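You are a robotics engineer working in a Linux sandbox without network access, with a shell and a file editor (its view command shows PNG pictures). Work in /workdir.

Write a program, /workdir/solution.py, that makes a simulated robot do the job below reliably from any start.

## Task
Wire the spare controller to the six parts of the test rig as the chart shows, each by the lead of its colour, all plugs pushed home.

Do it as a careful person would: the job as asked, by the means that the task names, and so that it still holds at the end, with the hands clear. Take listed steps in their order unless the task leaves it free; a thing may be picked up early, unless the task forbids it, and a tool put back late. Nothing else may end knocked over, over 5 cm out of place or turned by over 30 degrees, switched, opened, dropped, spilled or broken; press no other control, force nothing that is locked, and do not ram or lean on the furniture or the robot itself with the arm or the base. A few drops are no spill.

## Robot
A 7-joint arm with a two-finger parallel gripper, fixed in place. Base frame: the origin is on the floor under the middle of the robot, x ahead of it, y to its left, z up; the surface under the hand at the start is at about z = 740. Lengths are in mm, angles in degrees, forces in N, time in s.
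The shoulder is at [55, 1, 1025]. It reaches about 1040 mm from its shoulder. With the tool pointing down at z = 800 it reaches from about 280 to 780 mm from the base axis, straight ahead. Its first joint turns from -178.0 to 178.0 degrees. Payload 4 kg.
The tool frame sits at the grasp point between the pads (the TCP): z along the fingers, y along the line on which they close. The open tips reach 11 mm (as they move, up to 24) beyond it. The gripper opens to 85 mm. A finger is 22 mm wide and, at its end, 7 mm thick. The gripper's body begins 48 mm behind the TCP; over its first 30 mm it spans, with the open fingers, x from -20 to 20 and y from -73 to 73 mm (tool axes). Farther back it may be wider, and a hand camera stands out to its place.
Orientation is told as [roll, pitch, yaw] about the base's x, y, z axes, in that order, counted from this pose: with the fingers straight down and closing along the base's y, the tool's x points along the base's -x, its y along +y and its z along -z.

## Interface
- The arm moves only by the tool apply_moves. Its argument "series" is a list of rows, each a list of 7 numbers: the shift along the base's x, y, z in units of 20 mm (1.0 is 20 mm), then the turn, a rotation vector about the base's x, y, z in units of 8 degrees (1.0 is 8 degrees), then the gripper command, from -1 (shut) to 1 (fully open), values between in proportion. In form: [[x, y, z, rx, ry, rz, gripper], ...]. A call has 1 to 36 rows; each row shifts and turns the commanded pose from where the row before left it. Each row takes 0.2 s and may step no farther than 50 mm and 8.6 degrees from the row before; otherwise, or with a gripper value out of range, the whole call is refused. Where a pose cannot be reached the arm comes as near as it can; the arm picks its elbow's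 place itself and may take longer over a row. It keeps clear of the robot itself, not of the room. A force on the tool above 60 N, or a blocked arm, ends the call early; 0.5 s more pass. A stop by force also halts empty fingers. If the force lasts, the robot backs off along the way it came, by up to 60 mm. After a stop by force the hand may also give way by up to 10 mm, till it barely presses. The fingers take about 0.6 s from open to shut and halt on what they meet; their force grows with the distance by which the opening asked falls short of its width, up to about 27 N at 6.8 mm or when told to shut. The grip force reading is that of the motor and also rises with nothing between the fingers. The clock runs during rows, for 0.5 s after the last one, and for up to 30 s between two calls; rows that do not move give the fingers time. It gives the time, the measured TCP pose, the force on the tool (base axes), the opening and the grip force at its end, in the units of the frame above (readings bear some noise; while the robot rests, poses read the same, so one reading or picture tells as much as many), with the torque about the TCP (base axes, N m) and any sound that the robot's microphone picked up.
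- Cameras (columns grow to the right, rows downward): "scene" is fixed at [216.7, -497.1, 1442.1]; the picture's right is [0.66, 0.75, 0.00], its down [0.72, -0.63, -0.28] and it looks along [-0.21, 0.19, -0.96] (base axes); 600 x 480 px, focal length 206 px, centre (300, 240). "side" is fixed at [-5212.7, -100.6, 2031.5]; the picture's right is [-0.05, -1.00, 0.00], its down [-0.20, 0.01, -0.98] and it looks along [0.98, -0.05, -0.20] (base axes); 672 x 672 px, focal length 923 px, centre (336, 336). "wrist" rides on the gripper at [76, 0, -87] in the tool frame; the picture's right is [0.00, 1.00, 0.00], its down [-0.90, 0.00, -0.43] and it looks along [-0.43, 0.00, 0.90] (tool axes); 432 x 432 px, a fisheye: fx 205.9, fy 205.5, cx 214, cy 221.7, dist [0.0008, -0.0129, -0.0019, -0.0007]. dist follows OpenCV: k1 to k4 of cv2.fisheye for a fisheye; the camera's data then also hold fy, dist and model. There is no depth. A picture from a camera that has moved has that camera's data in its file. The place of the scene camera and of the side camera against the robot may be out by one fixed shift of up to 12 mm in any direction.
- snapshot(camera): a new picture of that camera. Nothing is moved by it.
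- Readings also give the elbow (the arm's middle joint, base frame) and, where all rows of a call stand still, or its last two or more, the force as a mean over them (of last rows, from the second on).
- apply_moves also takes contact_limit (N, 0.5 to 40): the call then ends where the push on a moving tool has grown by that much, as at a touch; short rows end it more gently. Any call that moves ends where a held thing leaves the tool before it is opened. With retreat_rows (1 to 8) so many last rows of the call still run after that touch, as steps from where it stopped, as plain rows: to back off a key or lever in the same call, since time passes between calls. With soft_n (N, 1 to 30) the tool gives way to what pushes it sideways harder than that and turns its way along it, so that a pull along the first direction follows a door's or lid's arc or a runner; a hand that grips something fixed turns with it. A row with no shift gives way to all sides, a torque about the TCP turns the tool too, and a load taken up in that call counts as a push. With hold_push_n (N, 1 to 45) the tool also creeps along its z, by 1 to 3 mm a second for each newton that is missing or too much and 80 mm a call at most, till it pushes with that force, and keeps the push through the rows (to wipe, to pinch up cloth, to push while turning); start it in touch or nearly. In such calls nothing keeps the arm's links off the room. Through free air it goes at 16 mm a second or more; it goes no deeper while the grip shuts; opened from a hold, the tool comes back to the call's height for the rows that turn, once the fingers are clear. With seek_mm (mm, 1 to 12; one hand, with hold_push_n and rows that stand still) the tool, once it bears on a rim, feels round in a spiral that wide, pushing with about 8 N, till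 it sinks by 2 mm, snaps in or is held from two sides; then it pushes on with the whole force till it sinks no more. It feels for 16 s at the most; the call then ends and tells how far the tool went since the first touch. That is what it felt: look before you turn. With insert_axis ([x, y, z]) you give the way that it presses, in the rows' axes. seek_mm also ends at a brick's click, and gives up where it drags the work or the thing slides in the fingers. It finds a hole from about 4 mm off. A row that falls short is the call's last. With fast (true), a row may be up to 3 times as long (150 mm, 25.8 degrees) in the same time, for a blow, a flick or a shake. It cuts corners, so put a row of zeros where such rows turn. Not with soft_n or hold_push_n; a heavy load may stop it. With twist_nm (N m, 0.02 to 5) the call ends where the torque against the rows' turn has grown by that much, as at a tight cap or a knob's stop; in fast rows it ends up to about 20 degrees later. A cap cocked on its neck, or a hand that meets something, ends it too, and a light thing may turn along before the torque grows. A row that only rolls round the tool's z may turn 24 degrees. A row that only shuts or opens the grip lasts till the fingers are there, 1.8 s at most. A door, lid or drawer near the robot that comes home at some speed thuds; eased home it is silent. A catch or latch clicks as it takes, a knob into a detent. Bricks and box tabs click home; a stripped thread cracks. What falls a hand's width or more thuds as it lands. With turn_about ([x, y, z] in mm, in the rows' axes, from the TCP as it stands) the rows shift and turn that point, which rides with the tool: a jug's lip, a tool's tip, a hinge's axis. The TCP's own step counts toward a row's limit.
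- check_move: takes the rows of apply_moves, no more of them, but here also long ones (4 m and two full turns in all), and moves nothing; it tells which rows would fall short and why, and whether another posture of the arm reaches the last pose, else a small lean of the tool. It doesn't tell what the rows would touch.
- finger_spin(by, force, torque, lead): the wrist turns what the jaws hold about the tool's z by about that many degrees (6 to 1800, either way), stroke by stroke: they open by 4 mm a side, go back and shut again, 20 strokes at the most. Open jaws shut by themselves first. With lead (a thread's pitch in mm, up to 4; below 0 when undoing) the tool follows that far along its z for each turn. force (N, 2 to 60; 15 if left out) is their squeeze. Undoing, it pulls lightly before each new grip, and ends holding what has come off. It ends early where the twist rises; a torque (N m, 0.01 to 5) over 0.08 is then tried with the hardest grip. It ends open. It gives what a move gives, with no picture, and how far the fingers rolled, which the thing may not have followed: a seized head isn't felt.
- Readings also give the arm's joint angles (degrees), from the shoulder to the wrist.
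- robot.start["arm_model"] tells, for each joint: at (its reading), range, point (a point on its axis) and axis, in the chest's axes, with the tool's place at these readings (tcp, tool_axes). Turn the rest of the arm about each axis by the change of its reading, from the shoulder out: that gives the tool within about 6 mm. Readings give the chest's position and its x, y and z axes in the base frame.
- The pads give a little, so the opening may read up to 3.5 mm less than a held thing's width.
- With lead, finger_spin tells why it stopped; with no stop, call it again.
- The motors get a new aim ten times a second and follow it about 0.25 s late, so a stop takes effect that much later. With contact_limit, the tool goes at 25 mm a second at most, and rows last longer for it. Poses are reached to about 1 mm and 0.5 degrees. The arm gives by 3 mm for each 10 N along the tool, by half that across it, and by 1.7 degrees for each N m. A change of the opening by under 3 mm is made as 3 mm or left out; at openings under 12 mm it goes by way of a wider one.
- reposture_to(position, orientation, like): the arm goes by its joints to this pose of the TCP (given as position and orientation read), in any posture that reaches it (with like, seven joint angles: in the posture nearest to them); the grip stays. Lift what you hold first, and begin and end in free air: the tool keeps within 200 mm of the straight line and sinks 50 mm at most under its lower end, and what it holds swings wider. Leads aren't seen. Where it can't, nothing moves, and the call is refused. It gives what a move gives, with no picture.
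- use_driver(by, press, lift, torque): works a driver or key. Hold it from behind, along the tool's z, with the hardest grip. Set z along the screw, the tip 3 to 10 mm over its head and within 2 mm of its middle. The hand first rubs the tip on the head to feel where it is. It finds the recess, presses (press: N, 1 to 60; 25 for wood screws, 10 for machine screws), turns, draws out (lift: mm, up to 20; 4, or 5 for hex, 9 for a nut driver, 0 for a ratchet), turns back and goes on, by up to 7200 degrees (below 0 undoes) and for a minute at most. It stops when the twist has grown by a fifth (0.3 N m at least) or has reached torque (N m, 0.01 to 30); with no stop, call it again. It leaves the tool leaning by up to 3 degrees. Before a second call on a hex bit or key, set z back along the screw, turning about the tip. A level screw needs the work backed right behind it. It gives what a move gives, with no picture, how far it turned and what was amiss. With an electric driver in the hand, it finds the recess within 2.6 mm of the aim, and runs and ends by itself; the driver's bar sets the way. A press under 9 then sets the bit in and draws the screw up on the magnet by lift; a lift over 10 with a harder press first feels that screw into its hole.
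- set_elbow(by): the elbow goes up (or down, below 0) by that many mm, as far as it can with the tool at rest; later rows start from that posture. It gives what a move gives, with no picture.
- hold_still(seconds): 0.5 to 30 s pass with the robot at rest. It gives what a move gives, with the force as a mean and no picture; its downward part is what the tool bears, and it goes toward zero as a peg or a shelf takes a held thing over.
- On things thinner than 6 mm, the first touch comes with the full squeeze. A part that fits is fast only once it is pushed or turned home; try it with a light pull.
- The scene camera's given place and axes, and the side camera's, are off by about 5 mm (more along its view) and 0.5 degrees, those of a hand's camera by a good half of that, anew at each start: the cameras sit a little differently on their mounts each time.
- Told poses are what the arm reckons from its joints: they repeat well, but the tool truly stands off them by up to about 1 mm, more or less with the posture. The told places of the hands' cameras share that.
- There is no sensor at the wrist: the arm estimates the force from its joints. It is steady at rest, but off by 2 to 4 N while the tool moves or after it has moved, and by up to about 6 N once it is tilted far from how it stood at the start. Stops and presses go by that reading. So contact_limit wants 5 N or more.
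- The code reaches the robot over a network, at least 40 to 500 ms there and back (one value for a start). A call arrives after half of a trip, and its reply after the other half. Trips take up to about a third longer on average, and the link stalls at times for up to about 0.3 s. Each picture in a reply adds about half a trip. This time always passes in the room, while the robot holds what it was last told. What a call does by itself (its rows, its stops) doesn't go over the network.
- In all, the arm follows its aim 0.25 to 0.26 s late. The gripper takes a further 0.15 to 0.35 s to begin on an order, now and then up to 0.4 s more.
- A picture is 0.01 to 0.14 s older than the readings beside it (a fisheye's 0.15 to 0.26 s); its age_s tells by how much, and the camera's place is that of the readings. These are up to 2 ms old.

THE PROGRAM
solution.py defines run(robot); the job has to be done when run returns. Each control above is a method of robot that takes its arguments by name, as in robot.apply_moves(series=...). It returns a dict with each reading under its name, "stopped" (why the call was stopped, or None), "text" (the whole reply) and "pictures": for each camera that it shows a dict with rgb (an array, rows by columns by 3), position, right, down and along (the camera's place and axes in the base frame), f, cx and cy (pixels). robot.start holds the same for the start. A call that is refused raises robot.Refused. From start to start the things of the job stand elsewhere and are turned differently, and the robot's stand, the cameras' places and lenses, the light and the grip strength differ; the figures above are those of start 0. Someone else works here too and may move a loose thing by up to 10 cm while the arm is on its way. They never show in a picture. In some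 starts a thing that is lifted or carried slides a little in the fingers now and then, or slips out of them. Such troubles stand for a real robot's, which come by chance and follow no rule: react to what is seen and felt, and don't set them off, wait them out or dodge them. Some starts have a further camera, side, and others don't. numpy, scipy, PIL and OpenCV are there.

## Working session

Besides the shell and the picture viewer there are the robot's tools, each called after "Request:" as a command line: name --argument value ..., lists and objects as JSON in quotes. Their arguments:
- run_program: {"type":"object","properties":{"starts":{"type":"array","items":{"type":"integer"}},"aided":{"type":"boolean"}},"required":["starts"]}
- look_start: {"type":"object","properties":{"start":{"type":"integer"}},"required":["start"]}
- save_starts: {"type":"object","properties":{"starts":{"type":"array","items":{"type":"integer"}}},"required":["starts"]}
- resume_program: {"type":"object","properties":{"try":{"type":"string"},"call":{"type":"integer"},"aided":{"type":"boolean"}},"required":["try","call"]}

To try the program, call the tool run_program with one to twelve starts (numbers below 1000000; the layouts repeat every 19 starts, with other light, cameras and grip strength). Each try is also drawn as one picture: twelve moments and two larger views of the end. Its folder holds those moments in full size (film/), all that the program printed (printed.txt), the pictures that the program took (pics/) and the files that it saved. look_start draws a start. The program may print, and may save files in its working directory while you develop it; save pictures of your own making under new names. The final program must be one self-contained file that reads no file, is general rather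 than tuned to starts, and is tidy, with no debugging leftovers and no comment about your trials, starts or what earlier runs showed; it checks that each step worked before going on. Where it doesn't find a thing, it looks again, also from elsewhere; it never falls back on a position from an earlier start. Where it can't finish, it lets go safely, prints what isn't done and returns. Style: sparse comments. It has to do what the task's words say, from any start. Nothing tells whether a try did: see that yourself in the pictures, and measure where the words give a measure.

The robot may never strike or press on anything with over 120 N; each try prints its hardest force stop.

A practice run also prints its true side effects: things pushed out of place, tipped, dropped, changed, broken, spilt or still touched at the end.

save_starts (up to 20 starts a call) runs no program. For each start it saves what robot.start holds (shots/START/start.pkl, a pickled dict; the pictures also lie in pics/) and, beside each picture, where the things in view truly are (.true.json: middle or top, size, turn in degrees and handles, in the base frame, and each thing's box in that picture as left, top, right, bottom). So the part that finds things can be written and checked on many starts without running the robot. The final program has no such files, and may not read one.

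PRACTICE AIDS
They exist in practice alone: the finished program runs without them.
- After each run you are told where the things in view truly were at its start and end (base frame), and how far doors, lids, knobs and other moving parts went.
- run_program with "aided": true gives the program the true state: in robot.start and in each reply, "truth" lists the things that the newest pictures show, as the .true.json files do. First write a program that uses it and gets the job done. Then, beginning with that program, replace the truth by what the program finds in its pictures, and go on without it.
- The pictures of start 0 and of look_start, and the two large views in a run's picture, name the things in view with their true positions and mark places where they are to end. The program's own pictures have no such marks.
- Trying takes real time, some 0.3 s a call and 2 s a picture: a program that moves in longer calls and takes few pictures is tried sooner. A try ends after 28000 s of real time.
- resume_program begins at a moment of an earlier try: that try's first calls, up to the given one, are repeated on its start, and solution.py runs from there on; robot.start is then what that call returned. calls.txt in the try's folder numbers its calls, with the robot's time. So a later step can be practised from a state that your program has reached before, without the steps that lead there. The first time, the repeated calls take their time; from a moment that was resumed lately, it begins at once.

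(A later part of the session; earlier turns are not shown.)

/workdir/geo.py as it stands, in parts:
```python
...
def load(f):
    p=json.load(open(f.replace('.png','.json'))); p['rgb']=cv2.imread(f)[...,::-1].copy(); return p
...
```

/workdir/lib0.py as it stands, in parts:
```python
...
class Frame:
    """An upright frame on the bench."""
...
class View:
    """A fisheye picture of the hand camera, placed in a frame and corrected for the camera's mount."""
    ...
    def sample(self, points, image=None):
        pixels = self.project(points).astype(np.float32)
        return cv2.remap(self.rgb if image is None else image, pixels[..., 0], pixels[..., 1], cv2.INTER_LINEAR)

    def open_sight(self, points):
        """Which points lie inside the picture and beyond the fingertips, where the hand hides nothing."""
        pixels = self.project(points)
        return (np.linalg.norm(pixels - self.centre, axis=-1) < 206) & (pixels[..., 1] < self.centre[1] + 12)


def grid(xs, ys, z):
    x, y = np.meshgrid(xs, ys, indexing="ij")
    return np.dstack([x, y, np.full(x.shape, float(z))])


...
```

Request:
run_program --starts '[0,1,2,3,4,5,6,7,8,9]'

```text
start 0: the program ran to its end; ended at 45 s after 24 calls; force stops 0; side effects: none; picture: runs/012_start0/film.png
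truly, at the start (base frame, mm): blue lead middle [406.0, -422.0, 743.0]; blue plug middle [681.0, -420.0, 746.0], turned 101.0 degrees; blue plug middle [130.0, -425.0, 746.0], turned 88.0 degrees; red lead middle [443.0, -225.0, 743.0]; red plug middle [717.0, -257.0, 746.0], turned 10.0 degrees; red plug middle [168.0, -197.0, 746.0], turned 25.0 degrees; orange lead middle [325.0, -368.0, 743.0]; orange plug middle [601.0, -361.0, 746.0], turned 26.0 degrees; orange plug middle [49.0, -375.0, 746.0], turned -4.0 degrees; yellow lead middle [137.0, -306.0, 743.0]; yellow plug middle [400.0, -251.0, 746.0], turned -85.0 degrees; yellow plug middle [-134.0, -317.0, 746.0], turned 100.0 degrees; green lead middle [215.0, -430.0, 743.0]; green plug middle [489.0, -472.0, 746.0], turned 63.0 degrees; green plug middle [-62.0, -416.0, 746.0], turned 47.0 degrees; white lead middle [176.0, -266.0, 743.0]
truly, at the end (base frame, mm): blue lead middle [406.0, -422.0, 743.0]; blue plug middle [681.0, -420.0, 746.0], turned 101.0 degrees; blue plug middle [130.0, -425.0, 746.0], turned 88.0 degrees; red lead middle [443.0, -225.0, 743.0]; red plug middle [717.0, -257.0, 746.0], turned 10.0 degrees; red plug middle [168.0, -197.0, 746.0], turned 25.0 degrees; orange lead middle [325.0, -368.0, 743.0]; orange plug middle [601.0, -361.0, 746.0], turned 26.0 degrees; orange plug middle [49.0, -375.0, 746.0], turned -4.0 degrees; yellow lead middle [137.0, -306.0, 743.0]; yellow plug middle [400.0, -251.0, 746.0], turned -85.0 degrees; yellow plug middle [-134.0, -317.0, 746.0], turned 100.0 degrees; green lead middle [215.0, -430.0, 743.0]; green plug middle [489.0, -472.0, 746.0], turned 63.0 degrees; green plug middle [-62.0, -416.0, 746.0], turned 47.0 degrees; white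 lead middle [176.0, -266.0, 743.0]
rig [ 290.3 -481.4  740. ] -89.88 mount [-0.99  3.71  0.26 -0.16  0.04  0.17] 37 4 shoulder [-482. -229.  285.]

start 1: the program ran to its end; ended at 42 s after 21 calls; force stops 0; side effects: none; picture: runs/012_start1/film.png
truly, at the start (base frame, mm): blue lead middle [547.0, 391.0, 743.0]; blue plug middle [514.0, 664.0, 746.0], turned -171.0 degrees; red lead middle [342.0, 180.0, 743.0]; red plug middle [337.0, 456.0, 746.0], turned 145.0 degrees; red plug middle [348.0, -96.0, 746.0], turned 151.0 degrees; orange lead middle [512.0, 260.0, 743.0]; orange plug middle [477.0, -14.0, 746.0], turned 151.0 degrees; yellow lead middle [380.0, 255.0, 743.0]; yellow plug middle [386.0, 530.0, 746.0], turned 21.0 degrees; yellow plug middle [373.0, -21.0, 746.0], turned 147.0 degrees; green lead middle [555.0, 186.0, 744.0]; green plug middle [549.0, 461.0, 750.0], turned 150.0 degrees; green plug middle [544.0, -92.0, 746.0], turned 16.0 degrees; white lead middle [455.0, 108.0, 743.0]; white plug middle [445.0, 386.0, 746.0], turned 7.0 degrees; white plug middle [466.0, -169.0, 746.0], turned 179.0 degrees
truly, at the end (base frame, mm): blue lead middle [547.0, 391.0, 743.0]; blue plug middle [514.0, 664.0, 746.0], turned -171.0 degrees; blue plug middle [573.0, 118.0, 746.0], turned 4.0 degrees; red lead middle [342.0, 180.0, 743.0]; red plug middle [337.0, 456.0, 746.0], turned 145.0 degrees; red plug middle [348.0, -96.0, 746.0], turned 151.0 degrees; orange lead middle [512.0, 260.0, 743.0]; orange plug middle [571.0, 528.0, 746.0], turned 64.0 degrees; orange plug middle [477.0, -14.0, 746.0], turned 151.0 degrees; yellow lead middle [380.0, 255.0, 743.0]; yellow plug middle [386.0, 530.0, 746.0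], turned 21.0 degrees; yellow plug middle [373.0, -21.0, 746.0], turned 147.0 degrees; green lead middle [555.0, 186.0, 744.0]; green plug middle [549.0, 461.0, 750.0], turned 150.0 degrees; green plug middle [544.0, -92.0, 746.0], turned 16.0 degrees; white lead middle [455.0, 108.0, 743.0]
rig [625.5 240.4 740. ] -0.11 mount [ 3.24 -1.33 -5.63 -0.26  0.1  -0.29] 30 4 shoulder [-565. -242.  285.]

start 2: the program ran to its end; ended at 53 s after 22 calls; force stops 0; side effects: none; picture: runs/012_start2/film.png
truly, at the start (base frame, mm): blue lead middle [456.0, 332.0, 743.0]; blue plug middle [413.0, 603.0, 746.0], turned -166.0 degrees; blue plug middle [466.0, 58.0, 749.0], turned 8.0 degrees; red lead middle [406.0, 277.0, 743.0]; red plug middle [455.0, 548.0, 746.0], turned -101.0 degrees; red plug middle [361.0, 5.0, 746.0], turned 172.0 degrees; orange lead middle [521.0, 204.0, 743.0]; orange plug middle [536.0, 480.0, 746.0], turned 93.0 degrees; orange plug middle [504.0, -71.0, 746.0], turned 24.0 degrees; yellow lead middle [327.0, 46.0, 743.0]; yellow plug middle [342.0, 321.0, 746.0], turned 19.0 degrees; yellow plug middle [311.0, -229.0, 746.0], turned 145.0 degrees; green lead middle [468.0, 96.0, 743.0]; green plug middle [441.0, 371.0, 746.0], turned 13.0 degrees; green plug middle [499.0, -179.0, 746.0], turned -164.0 degrees; white lead middle [496.0, 20.0, 744.0]
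truly, at the end (base frame, mm): blue lead middle [456.0, 332.0, 743.0]; blue plug middle [413.0, 603.0, 746.0], turned -166.0 degrees; blue plug middle [466.0, 58.0, 749.0], turned 8.0 degrees; red lead middle [406.0, 277.0, 743.0]; red plug middle [455.0, 548.0, 746.0], turned -101.0 degrees; red plug middle [361.0, 5.0, 746.0], turned 172.0 degrees; orange lead middle [521.0, 204.0, 743.0]; orange plug middle [536.0, 480.0, 746.0], turned 93.0 degrees; orange plug middle [504.0, -71.0, 746.0], turned 24.0 degrees; yellow lead middle [327.0, 46.0, 743.0]; yellow plug middle [342.0, 321.0, 746.0], turned 19.0 degrees; green lead middle [468.0, 96.0, 743.0]; green plug middle [441.0, 371.0, 746.0], turned 13.0 degrees; white lead middle [496.0, 20.0, 744.0]; white plug middle [547.0, 289.0, 746.0], turned -175.0 degrees; white plug middle [423.0, -248.0, 746.0], turned 172.0 degrees
rig [578.6 188.7 740. ] -0.0 mount [ 4.24  0.13 -2.19 -0.08  0.09  0.12] 37 4 shoulder [-519. -189.  285.]

start 3: the program ran to its end; ended at 42 s after 20 calls; force stops 0; side effects: none; picture: runs/012_start3/film.png
truly, at the start (base frame, mm): blue lead middle [468.0, -303.0, 743.0]; blue plug middle [744.0, -308.0, 746.0], turned -7.0 degrees; blue plug middle [194.0, -282.0, 746.0], turned -16.0 degrees; red lead middle [314.0, -212.0, 743.0]; red plug middle [583.0, -211.0, 746.0], turned -102.0 degrees; red plug middle [41.0, -215.0, 746.0], turned -90.0 degrees; orange lead middle [416.0, -421.0, 743.0]; orange plug middle [691.0, -424.0, 746.0], turned -96.0 degrees; orange plug middle [141.0, -421.0, 746.0], turned 15.0 degrees; yellow lead middle [430.0, -216.0, 743.0]; yellow plug middle [703.0, -224.0, 746.0], turned -67.0 degrees; yellow plug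 middle [158.0, -202.0, 746.0], turned 101.0 degrees; green lead middle [323.0, -387.0, 743.0]; green plug middle [596.0, -441.0, 746.0], turned 161.0 degrees; green plug middle [48.0, -345.0, 746.0], turned 46.0 degrees; white lead middle [357.0, -324.0, 743.0]
truly, at the end (base frame, mm): blue lead middle [468.0, -303.0, 743.0]; blue plug middle [744.0, -308.0, 746.0], turned -7.0 degrees; blue plug middle [194.0, -282.0, 746.0], turned -16.0 degrees; red lead middle [314.0, -212.0, 743.0]; red plug middle [583.0, -211.0, 746.0], turned -102.0 degrees; red plug middle [41.0, -215.0, 746.0], turned -90.0 degrees; orange lead middle [416.0, -421.0, 743.0]; orange plug middle [691.0, -424.0, 746.0], turned -96.0 degrees; orange plug middle [141.0, -421.0, 746.0], turned 15.0 degrees; yellow lead middle [430.0, -216.0, 743.0]; yellow plug middle [703.0, -224.0, 746.0], turned -67.0 degrees; yellow plug middle [158.0, -202.0, 746.0], turned 101.0 degrees; green lead middle [323.0, -387.0, 743.0]; green plug middle [596.0, -441.0, 746.0], turned 161.0 degrees; green plug middle [48.0, -345.0, 746.0], turned 46.0 degrees; white lead middle [357.0, -324.0, 743.0]
rig [ 388.9 -479.2  740. ] -90.21 mount [ 0.47  1.66 -1.65 -0.31 -0.07  0.08] 39 4 shoulder [-478. -331.  285.]

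start 4: the program ran to its end; ended at 52 s after 27 calls; force stops 0; side effects: none; picture: runs/012_start4/film.png
truly, at the start (base frame, mm): blue lead middle [452.0, 369.0, 743.0]; blue plug middle [383.0, 635.0, 746.0], turned 147.0 degrees; blue plug middle [562.0, 121.0, 746.0], turned -50.0 degrees; red lead middle [379.0, 280.0, 743.0]; red plug middle [348.0, 547.0, 746.0], turned -163.0 degrees; red plug middle [361.0, 5.0, 746.0], turned 134.0 degrees; orange lead middle [494.0, 155.0, 743.0]; orange plug middle [487.0, 430.0, 746.0], turned -173.0 degrees; orange plug middle [511.0, -120.0, 746.0], turned -38.0 degrees; yellow lead middle [341.0, 216.0, 743.0]; yellow plug middle [340.0, 491.0, 746.0], turned 9.0 degrees; yellow plug middle [347.0, -60.0, 746.0], turned 147.0 degrees; green lead middle [502.0, 45.0, 743.0]; green plug middle [531.0, 321.0, 746.0], turned -4.0 degrees; green plug middle [474.0, -231.0, 746.0], turned 179.0 degrees; white lead middle [340.0, 184.0, 743.0]
truly, at the end (base frame, mm): blue lead middle [452.0, 369.0, 743.0]; blue plug middle [383.0, 635.0, 746.0], turned 147.0 degrees; blue plug middle [562.0, 121.0, 746.0], turned -50.0 degrees; red lead middle [379.0, 280.0, 743.0]; red plug middle [348.0, 547.0, 746.0], turned -163.0 degrees; red plug middle [361.0, 5.0, 746.0], turned 134.0 degrees; orange lead middle [494.0, 155.0, 743.0]; orange plug middle [487.0, 430.0, 746.0], turned -173.0 degrees; orange plug middle [511.0, -120.0, 746.0], turned -38.0 degrees; yellow lead middle [341.0, 216.0, 743.0]; yellow plug middle [340.0, 491.0, 746.0], turned 9.0 degrees; yellow plug middle [347.0, -60.0, 746.0], turned 147.0 degrees; green lead middle [502.0, 45.0, 743.0]; green plug middle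 [531.0, 321.0, 746.0], turned -4.0 degrees; green plug middle [474.0, -231.0, 746.0], turned 179.0 degrees; white lead middle [340.0, 184.0, 743.0]
rig [578.7 190.3 740. ] 0.07 mount [ 2.3   1.37 -1.05 -0.22 -0.19 -0.39] 37 4 shoulder [-519. -190.  285.]

start 5: the program ran to its end; ended at 57 s after 24 calls; force stops 0; side effects: none; picture: runs/012_start5/film.png
truly, at the start (base frame, mm): blue lead middle [440.0, 406.0, 743.0]; blue plug middle [385.0, 677.0, 746.0], turned 96.0 degrees; red lead middle [255.0, 236.0, 743.0]; red plug middle [252.0, 512.0, 746.0], turned 144.0 degrees; red plug middle [258.0, -40.0, 746.0], turned 151.0 degrees; orange lead middle [408.0, 316.0, 743.0]; orange plug middle [371.0, 590.0, 746.0], turned 110.0 degrees; orange plug middle [445.0, 43.0, 746.0], turned 93.0 degrees; yellow lead middle [332.0, 157.0, 743.0]; yellow plug middle [295.0, 430.0, 746.0], turned 25.0 degrees; yellow plug middle [383.0, -113.0, 746.0], turned -140.0 degrees; green lead middle [499.0, 289.0, 743.0]; green plug middle [494.0, 567.0, 746.0], turned 8.0 degrees; green plug middle [503.0, 11.0, 746.0], turned 171.0 degrees; white lead middle [364.0, 85.0, 743.0]; white plug middle [378.0, 362.0, 746.0], turned -9.0 degrees
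truly, at the end (base frame, mm): blue lead middle [440.0, 406.0, 743.0]; blue plug middle [385.0, 677.0, 746.0], turned 96.0 degrees; blue plug middle [495.0, 136.0, 746.0], turned -175.0 degrees; red lead middle [255.0, 236.0, 743.0]; red plug middle [252.0, 512.0, 746.0], turned 144.0 degrees; orange lead middle [408.0, 316.0, 743.0]; orange plug middle [371.0, 590.0, 746.0], turned 110.0 degrees; orange plug middle [445.0, 43.0, 746.0], turned 93.0 degrees; yellow lead middle [332.0, 157.0, 743.0]; yellow plug middle [295.0, 430.0, 746.0], turned 25.0 degrees; green lead middle [499.0, 289.0, 743.0]; green plug middle [494.0, 567.0, 746.0], turned 8.0 degrees; green plug middle [503.0, 11.0, 746.0], turned 171.0 degrees; white lead middle [364.0, 85.0, 743.0]; white plug middle [378.0, 362.0, 746.0], turned -9.0 degrees
rig [528.9 239.5 740. ] -0.07 mount [ 2.84 -0.84 -5.1  -0.2  -0.13 -0.11] 37 4 shoulder [-469. -240.  285.]

start 6: the program ran to its end; ended at 55 s after 25 calls; force stops 0; side effects: none; picture: runs/012_start6/film.png
truly, at the start (base frame, mm): blue lead middle [376.0, 276.0, 743.0]; blue plug middle [387.0, 552.0, 746.0], turned 79.0 degrees; blue plug middle [365.0, 1.0, 746.0], turned 156.0 degrees; red lead middle [296.0, 273.0, 743.0]; red plug middle [325.0, 545.0, 746.0], turned 172.0 degrees; red plug middle [264.0, 2.0, 746.0], turned 18.0 degrees; orange lead middle [475.0, 356.0, 743.0]; orange plug middle [465.0, 631.0, 746.0], turned 53.0 degrees; orange plug middle [482.0, 81.0, 746.0], turned 103.0 degrees; yellow lead middle [326.0, 190.0, 743.0]; yellow plug middle [286.0, 457.0, 746.0], turned 28.0 degrees; yellow plug middle [295.0, -79.0, 746.0], turned 162.0 degrees; green lead middle [385.0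, 168.0, 743.0]; green plug middle [402.0, 445.0, 746.0], turned 2.0 degrees; green plug middle [369.0, -110.0, 746.0], turned 171.0 degrees; white lead middle [443.0, 123.0, 743.0]
truly, at the end (base frame, mm): blue lead middle [376.0, 276.0, 743.0]; blue plug middle [387.0, 552.0, 746.0], turned 79.0 degrees; blue plug middle [365.0, 1.0, 746.0], turned 156.0 degrees; red lead middle [296.0, 273.0, 743.0]; red plug middle [325.0, 545.0, 746.0], turned 172.0 degrees; red plug middle [264.0, 2.0, 746.0], turned 18.0 degrees; orange lead middle [475.0, 356.0, 743.0]; orange plug middle [465.0, 631.0, 746.0], turned 53.0 degrees; orange plug middle [482.0, 81.0, 746.0], turned 103.0 degrees; yellow lead middle [326.0, 190.0, 743.0]; yellow plug middle [286.0, 457.0, 746.0], turned 28.0 degrees; yellow plug middle [295.0, -79.0, 746.0], turned 162.0 degrees; green lead middle [385.0, 168.0, 743.0]; green plug middle [402.0, 445.0, 746.0], turned 2.0 degrees; green plug middle [369.0, -110.0, 746.0], turned 171.0 degrees; white lead middle [443.0, 123.0, 743.0]
rig [527.5 239.  740. ] -0.37 mount [ 1.83  4.22 -2.68 -0.24 -0.34  0.09] 37 4 shoulder [-466. -242.  285.]

start 7: the program ran to its end; ended at 42 s after 19 calls; force stops 0; side effects: none; picture: runs/012_start7/film.png
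truly, at the start (base frame, mm): blue lead middle [502.0, 292.0, 743.0]; blue plug middle [485.0, 567.0, 746.0], turned 97.0 degrees; blue plug middle [519.0, 17.0, 746.0], turned 157.0 degrees; red lead middle [400.0, 204.0, 743.0]; red plug middle [403.0, 479.0, 746.0], turned 143.0 degrees; red plug middle [397.0, -72.0, 746.0], turned 149.0 degrees; orange lead middle [643.0, 311.0, 743.0]; yellow lead middle [440.0, 160.0, 743.0]; yellow plug middle [437.0, 436.0, 746.0], turned 23.0 degrees; yellow plug middle [443.0, -116.0, 746.0], turned 149.0 degrees; green lead middle [622.0, 191.0, 743.0]; green plug middle [625.0, 468.0, 746.0], turned 23.0 degrees; green plug middle [605.0, -86.0, 746.0], turned 161.0 degrees; white lead middle [489.0, 106.0, 743.0]; white plug middle [480.0, 384.0, 746.0], turned 8.0 degrees; white plug middle [498.0, -172.0, 746.0], turned 177.0 degrees
truly, at the end (base frame, mm): blue lead middle [502.0, 292.0, 743.0]; blue plug middle [485.0, 567.0, 746.0], turned 97.0 degrees; red lead middle [400.0, 204.0, 743.0]; red plug middle [403.0, 479.0, 746.0], turned 143.0 degrees; orange lead middle [643.0, 311.0, 743.0]; orange plug middle [654.0, 586.0, 746.0], turned 169.0 degrees; orange plug middle [628.0, 35.0, 746.0], turned 75.0 degrees; yellow lead middle [440.0, 160.0, 743.0]; yellow plug middle [437.0, 436.0, 746.0], turned 23.0 degrees; green lead middle [622.0, 191.0, 743.0]; green plug middle [625.0, 468.0, 746.0], turned 23.0 degrees; white lead middle [489.0, 106.0, 743.0]; white plug middle [480.0, 384.0, 746.0], turned 8.0 degrees
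rig [680.6 190.4 740. ] 0.19 mount [-0.2   0.04 -1.43 -0.05  0.15  0.04] 38 4 shoulder [-621. -188.  285.]

start 8: the program ran to its end; ended at 48 s after 23 calls; force stops 0; side effects: none; picture: runs/012_start8/film.png
truly, at the start (base frame, mm): blue lead middle [469.0, 483.0, 743.0]; blue plug middle [442.0, 758.0, 746.0], turned 99.0 degrees; blue plug middle [496.0, 209.0, 746.0], turned 159.0 degrees; red lead middle [297.0, 391.0, 743.0]; red plug middle [319.0, 666.0, 746.0], turned 139.0 degrees; red plug middle [275.0, 116.0, 746.0], turned 145.0 degrees; orange lead middle [420.0, 362.0, 743.0]; orange plug middle [411.0, 638.0, 746.0], turned 117.0 degrees; orange plug middle [429.0, 87.0, 746.0], turned 87.0 degrees; yellow lead middle [257.0, 342.0, 743.0]; yellow plug middle [280.0, 617.0, 746.0], turned 18.0 degrees; yellow plug middle [235.0, 67.0, 746.0], turned 144.0 degrees; green lead middle [466.0, 213.0, 743.0]; green plug middle [453.0, 491.0, 746.0], turned 7.0 degrees; green plug middle [478.0, -65.0, 746.0], turned 178.0 degrees; white lead middle [365.0, 273.0, 743.0]
truly, at the end (base frame, mm): blue lead middle [469.0, 483.0, 743.0]; blue plug middle [442.0, 758.0, 746.0], turned 99.0 degrees; blue plug middle [496.0, 209.0, 746.0], turned 159.0 degrees; red lead middle [297.0, 391.0, 743.0]; red plug middle [319.0, 666.0, 746.0], turned 139.0 degrees; orange lead middle [420.0, 362.0, 743.0]; orange plug middle [411.0, 638.0, 746.0], turned 117.0 degrees; orange plug middle [429.0, 87.0, 746.0], turned 87.0 degrees; yellow lead middle [257.0, 342.0, 743.0]; yellow plug middle [280.0, 617.0, 746.0], turned 18.0 degrees; yellow plug middle [235.0, 67.0, 746.0], turned 144.0 degrees; green lead middle [466.0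, 213.0, 743.0]; green plug middle [453.0, 491.0, 746.0], turned 7.0 degrees; green plug middle [478.0, -65.0, 746.0], turned 178.0 degrees; white lead middle [365.0, 273.0, 743.0]; white plug middle [347.0, 551.0, 746.0], turned 10.0 degrees
rig [529.7 341.2 740. ] -0.08 mount [ 2.24  0.44  1.76  0.03 -0.48 -0.35] 37 4 shoulder [-469. -342.  285.]

start 9: the program ran to its end; ended at 42 s after 19 calls; force stops 0; side effects: none; picture: runs/012_start9/film.png
truly, at the start (base frame, mm): blue lead middle [331.0, 436.0, 743.0]; blue plug middle [348.0, 711.0, 746.0], turned 90.0 degrees; blue plug middle [313.0, 161.0, 746.0], turned 150.0 degrees; red lead middle [269.0, 360.0, 743.0]; red plug middle [302.0, 634.0, 746.0], turned 129.0 degrees; red plug middle [237.0, 86.0, 746.0], turned 133.0 degrees; orange lead middle [484.0, 494.0, 743.0]; orange plug middle [490.0, 769.0, 746.0], turned 107.0 degrees; orange plug middle [477.0, 218.0, 746.0], turned 86.0 degrees; yellow lead middle [277.0, 275.0, 743.0]; yellow plug middle [267.0, 550.0, 746.0], turned -92.0 degrees; yellow plug middle [273.0, -1.0, 746.0], turned 121.0 degrees; green lead middle [393.0, 332.0, 743.0]; green plug middle [409.0, 610.0, 746.0], turned 1.0 degrees; green plug middle [378.0, 55.0, 746.0], turned 172.0 degrees; white lead middle [420.0, 187.0, 743.0]
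truly, at the end (base frame, mm): blue lead middle [331.0, 436.0, 743.0]; blue plug middle [348.0, 711.0, 746.0], turned 90.0 degrees; blue plug middle [313.0, 161.0, 746.0], turned 150.0 degrees; red lead middle [269.0, 360.0, 743.0]; red plug middle [302.0, 634.0, 746.0], turned 129.0 degrees; red plug middle [237.0, 86.0, 746.0], turned 133.0 degrees; orange lead middle [484.0, 494.0, 743.0]; orange plug middle [490.0, 769.0, 746.0], turned 107.0 degrees; orange plug middle [477.0, 218.0, 746.0], turned 86.0 degrees; yellow lead middle [277.0, 275.0, 743.0]; yellow plug middle [267.0, 550.0, 746.0], turned -92.0 degrees; yellow plug middle [273.0, -1.0, 746.0], turned 121.0 degrees; green lead middle [393.0, 332.0, 743.0]; green plug middle [409.0, 610.0, 746.0], turned 1.0 degrees; green plug middle [378.0, 55.0, 746.0], turned 172.0 degrees; white lead middle [420.0, 187.0, 743.0]
rig [531.5 338.7 740. ] 0.04 mount [ 0.98  2.05 -5.04 -0.05 -0.09 -0.18] 23 4 shoulder [-472. -338.  285.]
```

Request:
run_program --starts '[10,11,12,13,14,15,16,17,18]'

```text
start 10: the program ran to its end; ended at 49 s after 22 calls; force stops 0; side effects: none; picture: runs/013_start10/film.png
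truly, at the start (base frame, mm): blue lead middle [404.0, 300.0, 743.0]; blue plug middle [396.0, 575.0, 746.0], turned 162.0 degrees; blue plug middle [422.0, 26.0, 746.0], turned 7.0 degrees; red lead middle [355.0, 371.0, 743.0]; red plug middle [383.0, 644.0, 746.0], turned 72.0 degrees; red plug middle [349.0, 96.0, 746.0], turned 109.0 degrees; orange lead middle [506.0, 376.0, 743.0]; orange plug middle [464.0, 649.0, 746.0], turned 111.0 degrees; orange plug middle [548.0, 104.0, 746.0], turned 94.0 degrees; yellow lead middle [302.0, 208.0, 743.0]; yellow plug middle [337.0, 480.0, 746.0], turned -7.0 degrees; yellow plug middle [288.0, -66.0, 746.0], turned 176.0 degrees; green lead middle [474.0, 101.0, 743.0]; green plug middle [459.0, 379.0, 746.0], turned 8.0 degrees; green plug middle [489.0, -177.0, 746.0], turned 177.0 degrees; white lead middle [422.0, 269.0, 743.0]
truly, at the end (base frame, mm): blue lead middle [404.0, 300.0, 743.0]; blue plug middle [396.0, 575.0, 746.0], turned 162.0 degrees; blue plug middle [422.0, 26.0, 746.0], turned 7.0 degrees; red lead middle [355.0, 371.0, 743.0]; red plug middle [383.0, 644.0, 746.0], turned 72.0 degrees; red plug middle [349.0, 96.0, 746.0], turned 109.0 degrees; orange lead middle [506.0, 376.0, 743.0]; orange plug middle [464.0, 649.0, 746.0], turned 111.0 degrees; orange plug middle [548.0, 104.0, 746.0], turned 94.0 degrees; yellow lead middle [302.0, 208.0, 743.0]; yellow plug middle [337.0, 480.0, 746.0], turned -7.0 degrees; yellow plug middle [288.0, -66.0, 746.0], turned 176.0 degrees; green lead middle [474.0, 101.0, 743.0]; green plug middle [459.0, 379.0, 746.0], turned 8.0 degrees; green plug middle [489.0, -177.0, 746.0], turned 177.0 degrees; white lead middle [422.0, 269.0, 743.0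]
rig [581.  240.1 740. ] -0.06 mount [-1.62 -0.06  4.28 -0.27 -0.1   0.08] 38 4 shoulder [-521. -241.  285.]

start 11: the program ran to its end; ended at 47 s after 27 calls; force stops 0; side effects: none; picture: runs/013_start11/film.png
truly, at the start (base frame, mm): blue lead middle [464.0, 200.0, 743.0]; blue plug middle [462.0, 476.0, 746.0], turned 73.0 degrees; blue plug middle [468.0, -76.0, 746.0], turned 130.0 degrees; red lead middle [448.0, 407.0, 743.0]; red plug middle [446.0, 682.0, 746.0], turned 135.0 degrees; red plug middle [450.0, 131.0, 746.0], turned 155.0 degrees; orange lead middle [552.0, 377.0, 743.0]; orange plug middle [520.0, 651.0, 746.0], turned 122.0 degrees; orange plug middle [583.0, 103.0, 746.0], turned 91.0 degrees; yellow lead middle [441.0, 103.0, 743.0]; yellow plug middle [446.0, 377.0, 746.0], turned 4.0 degrees; yellow plug middle [471.0, -171.0, 746.0], turned 155.0 degrees; green lead middle [516.0, 203.0, 743.0]; green plug middle [500.0, 480.0, 746.0], turned 8.0 degrees; green plug middle [531.0, -75.0, 746.0], turned 178.0 degrees; white lead middle [385.0, 274.0, 743.0]
truly, at the end (base frame, mm): blue lead middle [464.0, 200.0, 743.0]; blue plug middle [462.0, 476.0, 746.0], turned 73.0 degrees; blue plug middle [468.0, -76.0, 746.0], turned 130.0 degrees; red lead middle [448.0, 407.0, 743.0]; red plug middle [446.0, 682.0, 746.0], turned 135.0 degrees; red plug middle [450.0, 131.0, 746.0], turned 155.0 degrees; orange lead middle [552.0, 377.0, 743.0]; orange plug middle [520.0, 651.0, 746.0], turned 122.0 degrees; orange plug middle [583.0, 103.0, 746.0], turned 91.0 degrees; yellow lead middle [441.0, 103.0, 743.0]; yellow plug middle [446.0, 377.0, 746.0], turned 4.0 degrees; yellow plug middle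 [471.0, -171.0, 746.0], turned 155.0 degrees; green lead middle [516.0, 203.0, 743.0]; green plug middle [500.0, 480.0, 746.0], turned 8.0 degrees; green plug middle [531.0, -75.0, 746.0], turned 178.0 degrees; white lead middle [385.0, 274.0, 743.0]
rig [630.2 240.9 740. ] -0.26 mount [2.75 2.02 0.18 0.26 0.   0.02] 37 4 shoulder [-569. -244.  285.]

start 12: the program ran to its end; ended at 51 s after 24 calls; force stops 0; side effects: none; picture: runs/013_start12/film.png
truly, at the start (base frame, mm): blue lead middle [272.0, -476.0, 743.0]; blue plug middle [543.0, -516.0, 746.0], turned -21.0 degrees; blue plug middle [-2.0, -465.0, 746.0], turned -18.0 degrees; red lead middle [394.0, -265.0, 743.0]; red plug middle [670.0, -278.0, 746.0], turned 51.0 degrees; red plug middle [119.0, -252.0, 746.0], turned 57.0 degrees; orange lead middle [361.0, -481.0, 743.0]; orange plug middle [630.0, -471.0, 746.0], turned -101.0 degrees; orange plug middle [89.0, -503.0, 746.0], turned -92.0 degrees; yellow lead middle [217.0, -291.0, 743.0]; yellow plug middle [493.0, -299.0, 746.0], turned -69.0 degrees; yellow plug middle [-58.0, -283.0, 746.0], turned 57.0 degrees; green lead middle [303.0, -390.0, 743.0]; green plug middle [580.0, -391.0, 746.0], turned -86.0 degrees; green plug middle [24.0, -388.0, 746.0], turned 84.0 degrees; white lead middle [369.0, -338.0, 743.0]
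truly, at the end (base frame, mm): blue lead middle [272.0, -476.0, 743.0]; blue plug middle [543.0, -516.0, 746.0], turned -21.0 degrees; blue plug middle [-2.0, -465.0, 746.0], turned -18.0 degrees; red lead middle [394.0, -265.0, 743.0]; red plug middle [670.0, -278.0, 746.0], turned 51.0 degrees; red plug middle [119.0, -252.0, 746.0], turned 57.0 degrees; orange lead middle [361.0, -481.0, 743.0]; orange plug middle [630.0, -471.0, 746.0], turned -101.0 degrees; orange plug middle [89.0, -503.0, 746.0], turned -92.0 degrees; yellow lead middle [217.0, -291.0, 743.0]; yellow plug middle [493.0, -299.0, 746.0], turned -69.0 degrees; yellow plug middle [-58.0, -283.0, 746.0], turned 57.0 degrees; green lead middle [303.0, -390.0, 743.0]; green plug middle [580.0, -391.0, 746.0], turned -86.0 degrees; green plug middle [24.0, -388.0, 746.0], turned 84.0 degrees; white lead middle [369.0, -338.0, 743.0]
rig [ 340.7 -529.2  740. ] -89.83 mount [ 1.93 -3.51 -0.52 -0.07  0.23 -0.14] 38 4 shoulder [-530. -279.  285.]

start 13: the program ran to its end; ended at 47 s after 24 calls; force stops 0; side effects: none; picture: runs/013_start13/film.png
truly, at the start (base frame, mm): blue lead middle [314.0, -404.0, 744.0]; blue plug middle [589.0, -424.0, 746.0], turned 175.0 degrees; blue plug middle [39.0, -385.0, 746.0], turned -99.0 degrees; red lead middle [436.0, -239.0, 743.0]; red plug middle [707.0, -280.0, 746.0], turned 84.0 degrees; red plug middle [165.0, -193.0, 746.0], turned 44.0 degrees; orange lead middle [488.0, -412.0, 744.0]; orange plug middle [763.0, -418.0, 746.0], turned -89.0 degrees; orange plug middle [213.0, -413.0, 747.0], turned 123.0 degrees; yellow lead middle [277.0, -230.0, 743.0]; yellow plug middle [550.0, -215.0, 746.0], turned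 -77.0 degrees; yellow plug middle [4.0, -218.0, 746.0], turned 19.0 degrees; green lead middle [399.0, -373.0, 743.0]; green plug middle [669.0, -335.0, 746.0], turned -79.0 degrees; green plug middle [136.0, -442.0, 746.0], turned 98.0 degrees; white lead middle [177.0, -337.0, 743.0]
truly, at the end (base frame, mm): blue lead middle [314.0, -404.0, 744.0]; blue plug middle [589.0, -424.0, 746.0], turned 175.0 degrees; blue plug middle [39.0, -385.0, 746.0], turned -99.0 degrees; red lead middle [436.0, -239.0, 743.0]; red plug middle [707.0, -280.0, 746.0], turned 84.0 degrees; red plug middle [165.0, -193.0, 746.0], turned 44.0 degrees; orange lead middle [488.0, -412.0, 744.0]; orange plug middle [763.0, -418.0, 746.0], turned -89.0 degrees; orange plug middle [213.0, -413.0, 747.0], turned 123.0 degrees; yellow lead middle [277.0, -230.0, 743.0]; yellow plug middle [550.0, -215.0, 746.0], turned -77.0 degrees; yellow plug middle [4.0, -218.0, 746.0], turned 19.0 degrees; green lead middle [399.0, -373.0, 743.0]; green plug middle [669.0, -335.0, 746.0], turned -79.0 degrees; green plug middle [136.0, -442.0, 746.0], turned 98.0 degrees; white lead middle [177.0, -337.0, 743.0]
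rig [ 340.1 -480.8  740. ] -90.09 mount [ 1.19 -2.12 -1.5  -0.34  0.06 -0.09] 39 4 shoulder [-480. -281.  285.]

start 14: the program ran to its end; ended at 61 s after 27 calls; force stops 0; side effects: none; picture: runs/013_start14/film.png
truly, at the start (base frame, mm): blue lead middle [339.0, 388.0, 743.0]; blue plug middle [303.0, 661.0, 746.0], turned 178.0 degrees; blue plug middle [370.0, 115.0, 746.0], turned -135.0 degrees; red lead middle [235.0, 409.0, 743.0]; red plug middle [235.0, 685.0, 746.0], turned 143.0 degrees; red plug middle [234.0, 133.0, 746.0], turned 150.0 degrees; orange lead middle [493.0, 424.0, 743.0]; orange plug middle [497.0, 700.0, 746.0], turned 58.0 degrees; orange plug middle [489.0, 149.0, 746.0], turned 102.0 degrees; yellow lead middle [349.0, 132.0, 743.0]; yellow plug middle [388.0, 405.0, 746.0], turned 175.0 degrees; yellow plug middle [310.0, -141.0, 746.0], turned 77.0 degrees; green lead middle [446.0, 301.0, 743.0]; green plug middle [476.0, 577.0, 746.0], turned -17.0 degrees; green plug middle [417.0, 25.0, 746.0], turned -175.0 degrees; white lead middle [400.0, 218.0, 743.0]
truly, at the end (base frame, mm): blue lead middle [339.0, 388.0, 743.0]; blue plug middle [303.0, 661.0, 746.0], turned 178.0 degrees; red lead middle [235.0, 409.0, 743.0]; red plug middle [235.0, 685.0, 746.0], turned 143.0 degrees; orange lead middle [493.0, 424.0, 743.0]; orange plug middle [497.0, 700.0, 746.0], turned 58.0 degrees; orange plug middle [489.0, 149.0, 746.0], turned 102.0 degrees; yellow lead middle [349.0, 132.0, 743.0]; yellow plug middle [388.0, 405.0, 746.0], turned 175.0 degrees; yellow plug middle [310.0, -141.0, 746.0], turned 77.0 degrees; green lead middle [446.0, 301.0, 743.0]; green plug middle [476.0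, 577.0, 746.0], turned -17.0 degrees; white lead middle [400.0, 218.0, 743.0]; white plug middle [500.0, 473.0, 750.0], turned 171.0 degrees; white plug middle [337.0, -51.0, 746.0], turned 157.0 degrees
rig [529.4 288.7 740. ] -0.13 mount [-1.91 -2.02  5.38 -0.05  0.02  0.06] 31 4 shoulder [-469. -290.  285.]

start 15: the program ran to its end; ended at 45 s after 23 calls; force stops 0; side effects: none; picture: runs/013_start15/film.png
truly, at the start (base frame, mm): blue lead middle [498.0, 317.0, 743.0]; blue plug middle [441.0, 583.0, 746.0], turned -179.0 degrees; red lead middle [426.0, 228.0, 743.0]; red plug middle [442.0, 503.0, 746.0], turned 3.0 degrees; red plug middle [409.0, -48.0, 746.0], turned 135.0 degrees; orange lead middle [585.0, 154.0, 743.0]; orange plug middle [591.0, 430.0, 746.0], turned 105.0 degrees; orange plug middle [579.0, -121.0, 746.0], turned 84.0 degrees; yellow lead middle [383.0, -12.0, 743.0]; yellow plug middle [378.0, 264.0, 746.0], turned 23.0 degrees; yellow plug middle [389.0, -288.0, 746.0], turned 149.0 degrees; green lead middle [497.0, 174.0, 743.0]; green plug middle [496.0, 449.0, 746.0], turned -9.0 degrees; green plug middle [493.0, -103.0, 746.0], turned -171.0 degrees; white lead middle [465.0, 18.0, 743.0]; white plug middle [485.0, 295.0, 746.0], turned 3.0 degrees
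truly, at the end (base frame, mm): blue lead middle [498.0, 317.0, 743.0]; blue plug middle [441.0, 583.0, 746.0], turned -179.0 degrees; blue plug middle [553.0, 52.0, 746.0], turned 7.0 degrees; red lead middle [426.0, 228.0, 743.0]; red plug middle [442.0, 503.0, 746.0], turned 3.0 degrees; orange lead middle [585.0, 154.0, 743.0]; orange plug middle [591.0, 430.0, 746.0], turned 105.0 degrees; orange plug middle [579.0, -121.0, 746.0], turned 84.0 degrees; yellow lead middle [383.0, -12.0, 743.0]; yellow plug middle [378.0, 264.0, 746.0], turned 23.0 degrees; green lead middle [497.0, 174.0, 743.0]; green plug middle [496.0, 449.0, 746.0], turned -9.0 degrees; white lead middle [465.0, 18.0, 743.0]; white plug middle [485.0, 295.0, 746.0], turned 3.0 degrees
rig [629.7 141.8 740. ] 0.14 mount [ 1.9  -2.85  3.74  0.26 -0.32  0.21] 37 4 shoulder [-570. -140.  285.]

start 16: the program ran to its end; ended at 48 s after 27 calls; force stops 0; side effects: none; picture: runs/013_start16/film.png
truly, at the start (base frame, mm): blue lead middle [534.0, 313.0, 743.0]; blue plug middle [550.0, 588.0, 746.0], turned 33.0 degrees; blue plug middle [500.0, 40.0, 746.0], turned -101.0 degrees; red lead middle [349.0, 306.0, 743.0]; red plug middle [334.0, 581.0, 746.0], turned 148.0 degrees; red plug middle [364.0, 31.0, 746.0], turned 141.0 degrees; orange lead middle [504.0, 261.0, 743.0]; orange plug middle [479.0, 535.0, 746.0], turned 114.0 degrees; orange plug middle [528.0, -14.0, 746.0], turned 10.0 degrees; yellow lead middle [338.0, 129.0, 743.0]; yellow plug middle [324.0, 404.0, 746.0], turned 22.0 degrees; yellow plug middle [352.0, -146.0, 746.0], turned 152.0 degrees; green lead middle [488.0, 74.0, 743.0]; green plug middle [465.0, 351.0, 746.0],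 turned 10.0 degrees; green plug middle [510.0, -203.0, 746.0], turned 178.0 degrees; white lead middle [374.0, 232.0, 743.0]
truly, at the end (base frame, mm): blue lead middle [534.0, 313.0, 743.0]; blue plug middle [550.0, 588.0, 746.0], turned 33.0 degrees; red lead middle [349.0, 306.0, 743.0]; red plug middle [334.0, 581.0, 746.0], turned 148.0 degrees; orange lead middle [504.0, 261.0, 743.0]; orange plug middle [479.0, 535.0, 746.0], turned 114.0 degrees; yellow lead middle [338.0, 129.0, 743.0]; yellow plug middle [324.0, 404.0, 746.0], turned 22.0 degrees; green lead middle [488.0, 74.0, 743.0]; green plug middle [465.0, 351.0, 746.0], turned 10.0 degrees; white lead middle [374.0, 232.0, 743.0]; white plug middle [350.0, 509.0, 746.0], turned 11.0 degrees
rig [578.5 239.9 740. ] -0.02 mount [ 2.8  -0.72 -3.36 -0.01  0.07  0.16] 36 4 shoulder [-518. -240.  285.]

start 17: the program ran to its end; ended at 52 s after 23 calls; force stops 0; side effects: none; picture: runs/013_start17/film.png
truly, at the start (base frame, mm): blue lead middle [433.0, 231.0, 743.0]; blue plug middle [388.0, 499.0, 746.0], turned 15.0 degrees; blue plug middle [482.0, -35.0, 746.0], turned 0.0 degrees; red lead middle [247.0, 203.0, 743.0]; red plug middle [246.0, 478.0, 746.0], turned 143.0 degrees; red plug middle [248.0, -73.0, 746.0], turned 150.0 degrees; orange lead middle [447.0, 240.0, 743.0]; orange plug middle [444.0, 514.0, 746.0], turned 171.0 degrees; orange plug middle [446.0, -34.0, 746.0], turned 175.0 degrees; yellow lead middle [287.0, 89.0, 743.0]; yellow plug middle [300.0, 365.0, 746.0], turned 44.0 degrees; yellow plug middle [272.0, -186.0, 746.0], turned 126.0 degrees; green lead middle [418.0, 140.0, 744.0]; green plug middle [468.0, 407.0, 746.0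], turned -39.0 degrees; green plug middle [398.0, -131.0, 746.0], turned -161.0 degrees; white lead middle [317.0, 158.0, 743.0]
truly, at the end (base frame, mm): blue lead middle [433.0, 231.0, 743.0]; blue plug middle [388.0, 499.0, 746.0], turned 15.0 degrees; blue plug middle [482.0, -35.0, 746.0], turned 0.0 degrees; red lead middle [247.0, 203.0, 743.0]; red plug middle [246.0, 478.0, 746.0], turned 143.0 degrees; red plug middle [248.0, -73.0, 746.0], turned 150.0 degrees; orange lead middle [447.0, 240.0, 743.0]; orange plug middle [444.0, 514.0, 746.0], turned 171.0 degrees; orange plug middle [446.0, -34.0, 746.0], turned 175.0 degrees; yellow lead middle [287.0, 89.0, 743.0]; yellow plug middle [300.0, 365.0, 746.0], turned 44.0 degrees; yellow plug middle [272.0, -186.0, 746.0], turned 126.0 degrees; green lead middle [418.0, 140.0, 744.0]; green plug middle [468.0, 407.0, 746.0], turned -39.0 degrees; green plug middle [398.0, -131.0, 746.0], turned -161.0 degrees; white lead middle [317.0, 158.0, 743.0]
rig [531.2 191.3 740. ] -0.02 mount [ 0.41  0.14  0.59  0.23 -0.32  0.05] 38 4 shoulder [-471. -191.  285.]

start 18: the program ran to its end; ended at 44 s after 23 calls; force stops 0; side effects: none; picture: runs/013_start18/film.png
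truly, at the start (base frame, mm): blue lead middle [547.0, 275.0, 743.0]; blue plug middle [499.0, 544.0, 746.0], turned 180.0 degrees; blue plug middle [600.0, 6.0, 746.0], turned 7.0 degrees; red lead middle [364.0, 319.0, 743.0]; red plug middle [357.0, 594.0, 746.0], turned 145.0 degrees; red plug middle [371.0, 43.0, 746.0], turned 151.0 degrees; orange lead middle [502.0, 274.0, 745.0]; orange plug middle [549.0, 546.0, 746.0], turned 170.0 degrees; orange plug middle [476.0, -1.0, 746.0], turned -6.0 degrees; yellow lead middle [399.0, 61.0, 743.0]; yellow plug middle [388.0, 337.0, 746.0], turned 25.0 degrees; yellow plug middle [409.0, -214.0, 746.0], turned 150.0 degrees; green lead middle [576.0, 309.0, 744.0]; green plug middle [572.0, 583.0, 746.0], turned -11.0 degrees; green plug middle [563.0, 33.0, 746.0], turned 21.0 degrees; white lead middle [532.0, 194.0, 743.0]
truly, at the end (base frame, mm): blue lead middle [547.0, 275.0, 743.0]; blue plug middle [499.0, 544.0, 746.0], turned 180.0 degrees; blue plug middle [600.0, 6.0, 746.0], turned 7.0 degrees; red lead middle [364.0, 319.0, 743.0]; red plug middle [357.0, 594.0, 746.0], turned 145.0 degrees; red plug middle [371.0, 43.0, 746.0], turned 151.0 degrees; orange lead middle [502.0, 274.0, 745.0]; orange plug middle [549.0, 546.0, 746.0], turned 170.0 degrees; orange plug middle [476.0, -1.0, 746.0], turned -6.0 degrees; yellow lead middle [399.0, 61.0, 743.0]; yellow plug middle [388.0, 337.0, 746.0], turned 25.0 degrees; yellow plug middle [409.0, -214.0, 746.0], turned 150.0 degrees; green lead middle [576.0, 309.0, 744.0]; green plug middle [572.0, 583.0, 746.0], turned -11.0 degrees; green plug middle [563.0, 33.0, 746.0], turned 21.0 degrees; white lead middle [532.0, 194.0, 743.0]
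rig [628.7 240.7 740. ] -0.06 mount [ 1.02  0.57 -0.12 -0.09  0.08  0.07] 37 4 shoulder [-568. -241.  285.]
```

```bash
cd /workdir && cp solution.py lib0.py && cat runs/012_start1/pics/*6_wrist.json | head -c 600; echo; ls runs/012_start1 runs/012_start1/pics; cat > ds.py <<'E'
import glob, json, pickle, numpy as np, cv2
def pic(path):
    d=json.load(open(path[:-4]+'.json')); d['rgb']=cv2.imread(path)[...,::-1].copy(); return d
def rundir(n): return f'runs/012_start{n}' if n<10 else f'runs/013_start{n}'
def pics(d): return [pic(p) for p in sorted(glob.glob(d+'/pics/*_wrist.png'))]
def save(name,im): cv2.imwrite(name,np.clip(im,0,255).astype(np.uint8)[...,::-1])
E
cat > t7.py <<'E'
from lib0 import *
from ds import *
ims=[]
for n in range(19):
    o,yaw,mount,P,sh=pickle.load(open(rundir(n)+'/over.pkl','rb'))
    f=Frame(o[0],o[1],yaw)
    pts=grid(np.arange(30,-400,-2.0),np.arange(600,-520,-2.0),4)
    best=np.zeros(pts.shape[:2]); out=np.zeros(pts.shape)
    for p in P:
        v=View(p,f,mount); w=v.open_sight(pts)/np.linalg.norm(pts-v.at,axis=2)
        m=w>best; out[m]=v.sample(pts)[m]; best[m]=w[m]
    out=np.ascontiguousarray(out); cv2.putText(out,f'{n} {len(P)}',(5,205),0,0.7,(255,255,0),2)
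    ims.append(out)
ims.append(ims[0]*0); ims.append(ims[0]*0)
save('v/a.png',np.vstack([np.hstack(ims[i:i+3]) for i in range(0,21,3)]))
E
python3 t7.py
```

```text
{"position": [434.7, 525.1, 1000.0], "right": [-0.0037, 0.9856, 0.169], "down": [0.9005, -0.0702, 0.4292], "along": [0.4349, 0.1537, -0.8873], "f": 205.9, "cx": 214.0, "cy": 221.7, "fy": 205.5, "dist": [0.0008, -0.0129, -0.0019, -0.0007], "model": "fisheye", "age_s": 0.179}
runs/012_start1:
calls.txt
film
film.png
over.pkl
pics
printed.txt
solution.py

runs/012_start1/pics:
000_scene.json
000_scene.png
000_side.json
000_side.png
000_wrist.json
000_wrist.png
005_wrist.json
005_wrist.png
009_wrist.json
009_wrist.png
014_wrist.json
014_wrist.png
019_wrist.json
019_wrist.png
021_wrist.json
021_wrist.png
024_wrist.json
024_wrist.png
026_wrist.json
026_wrist.png
```

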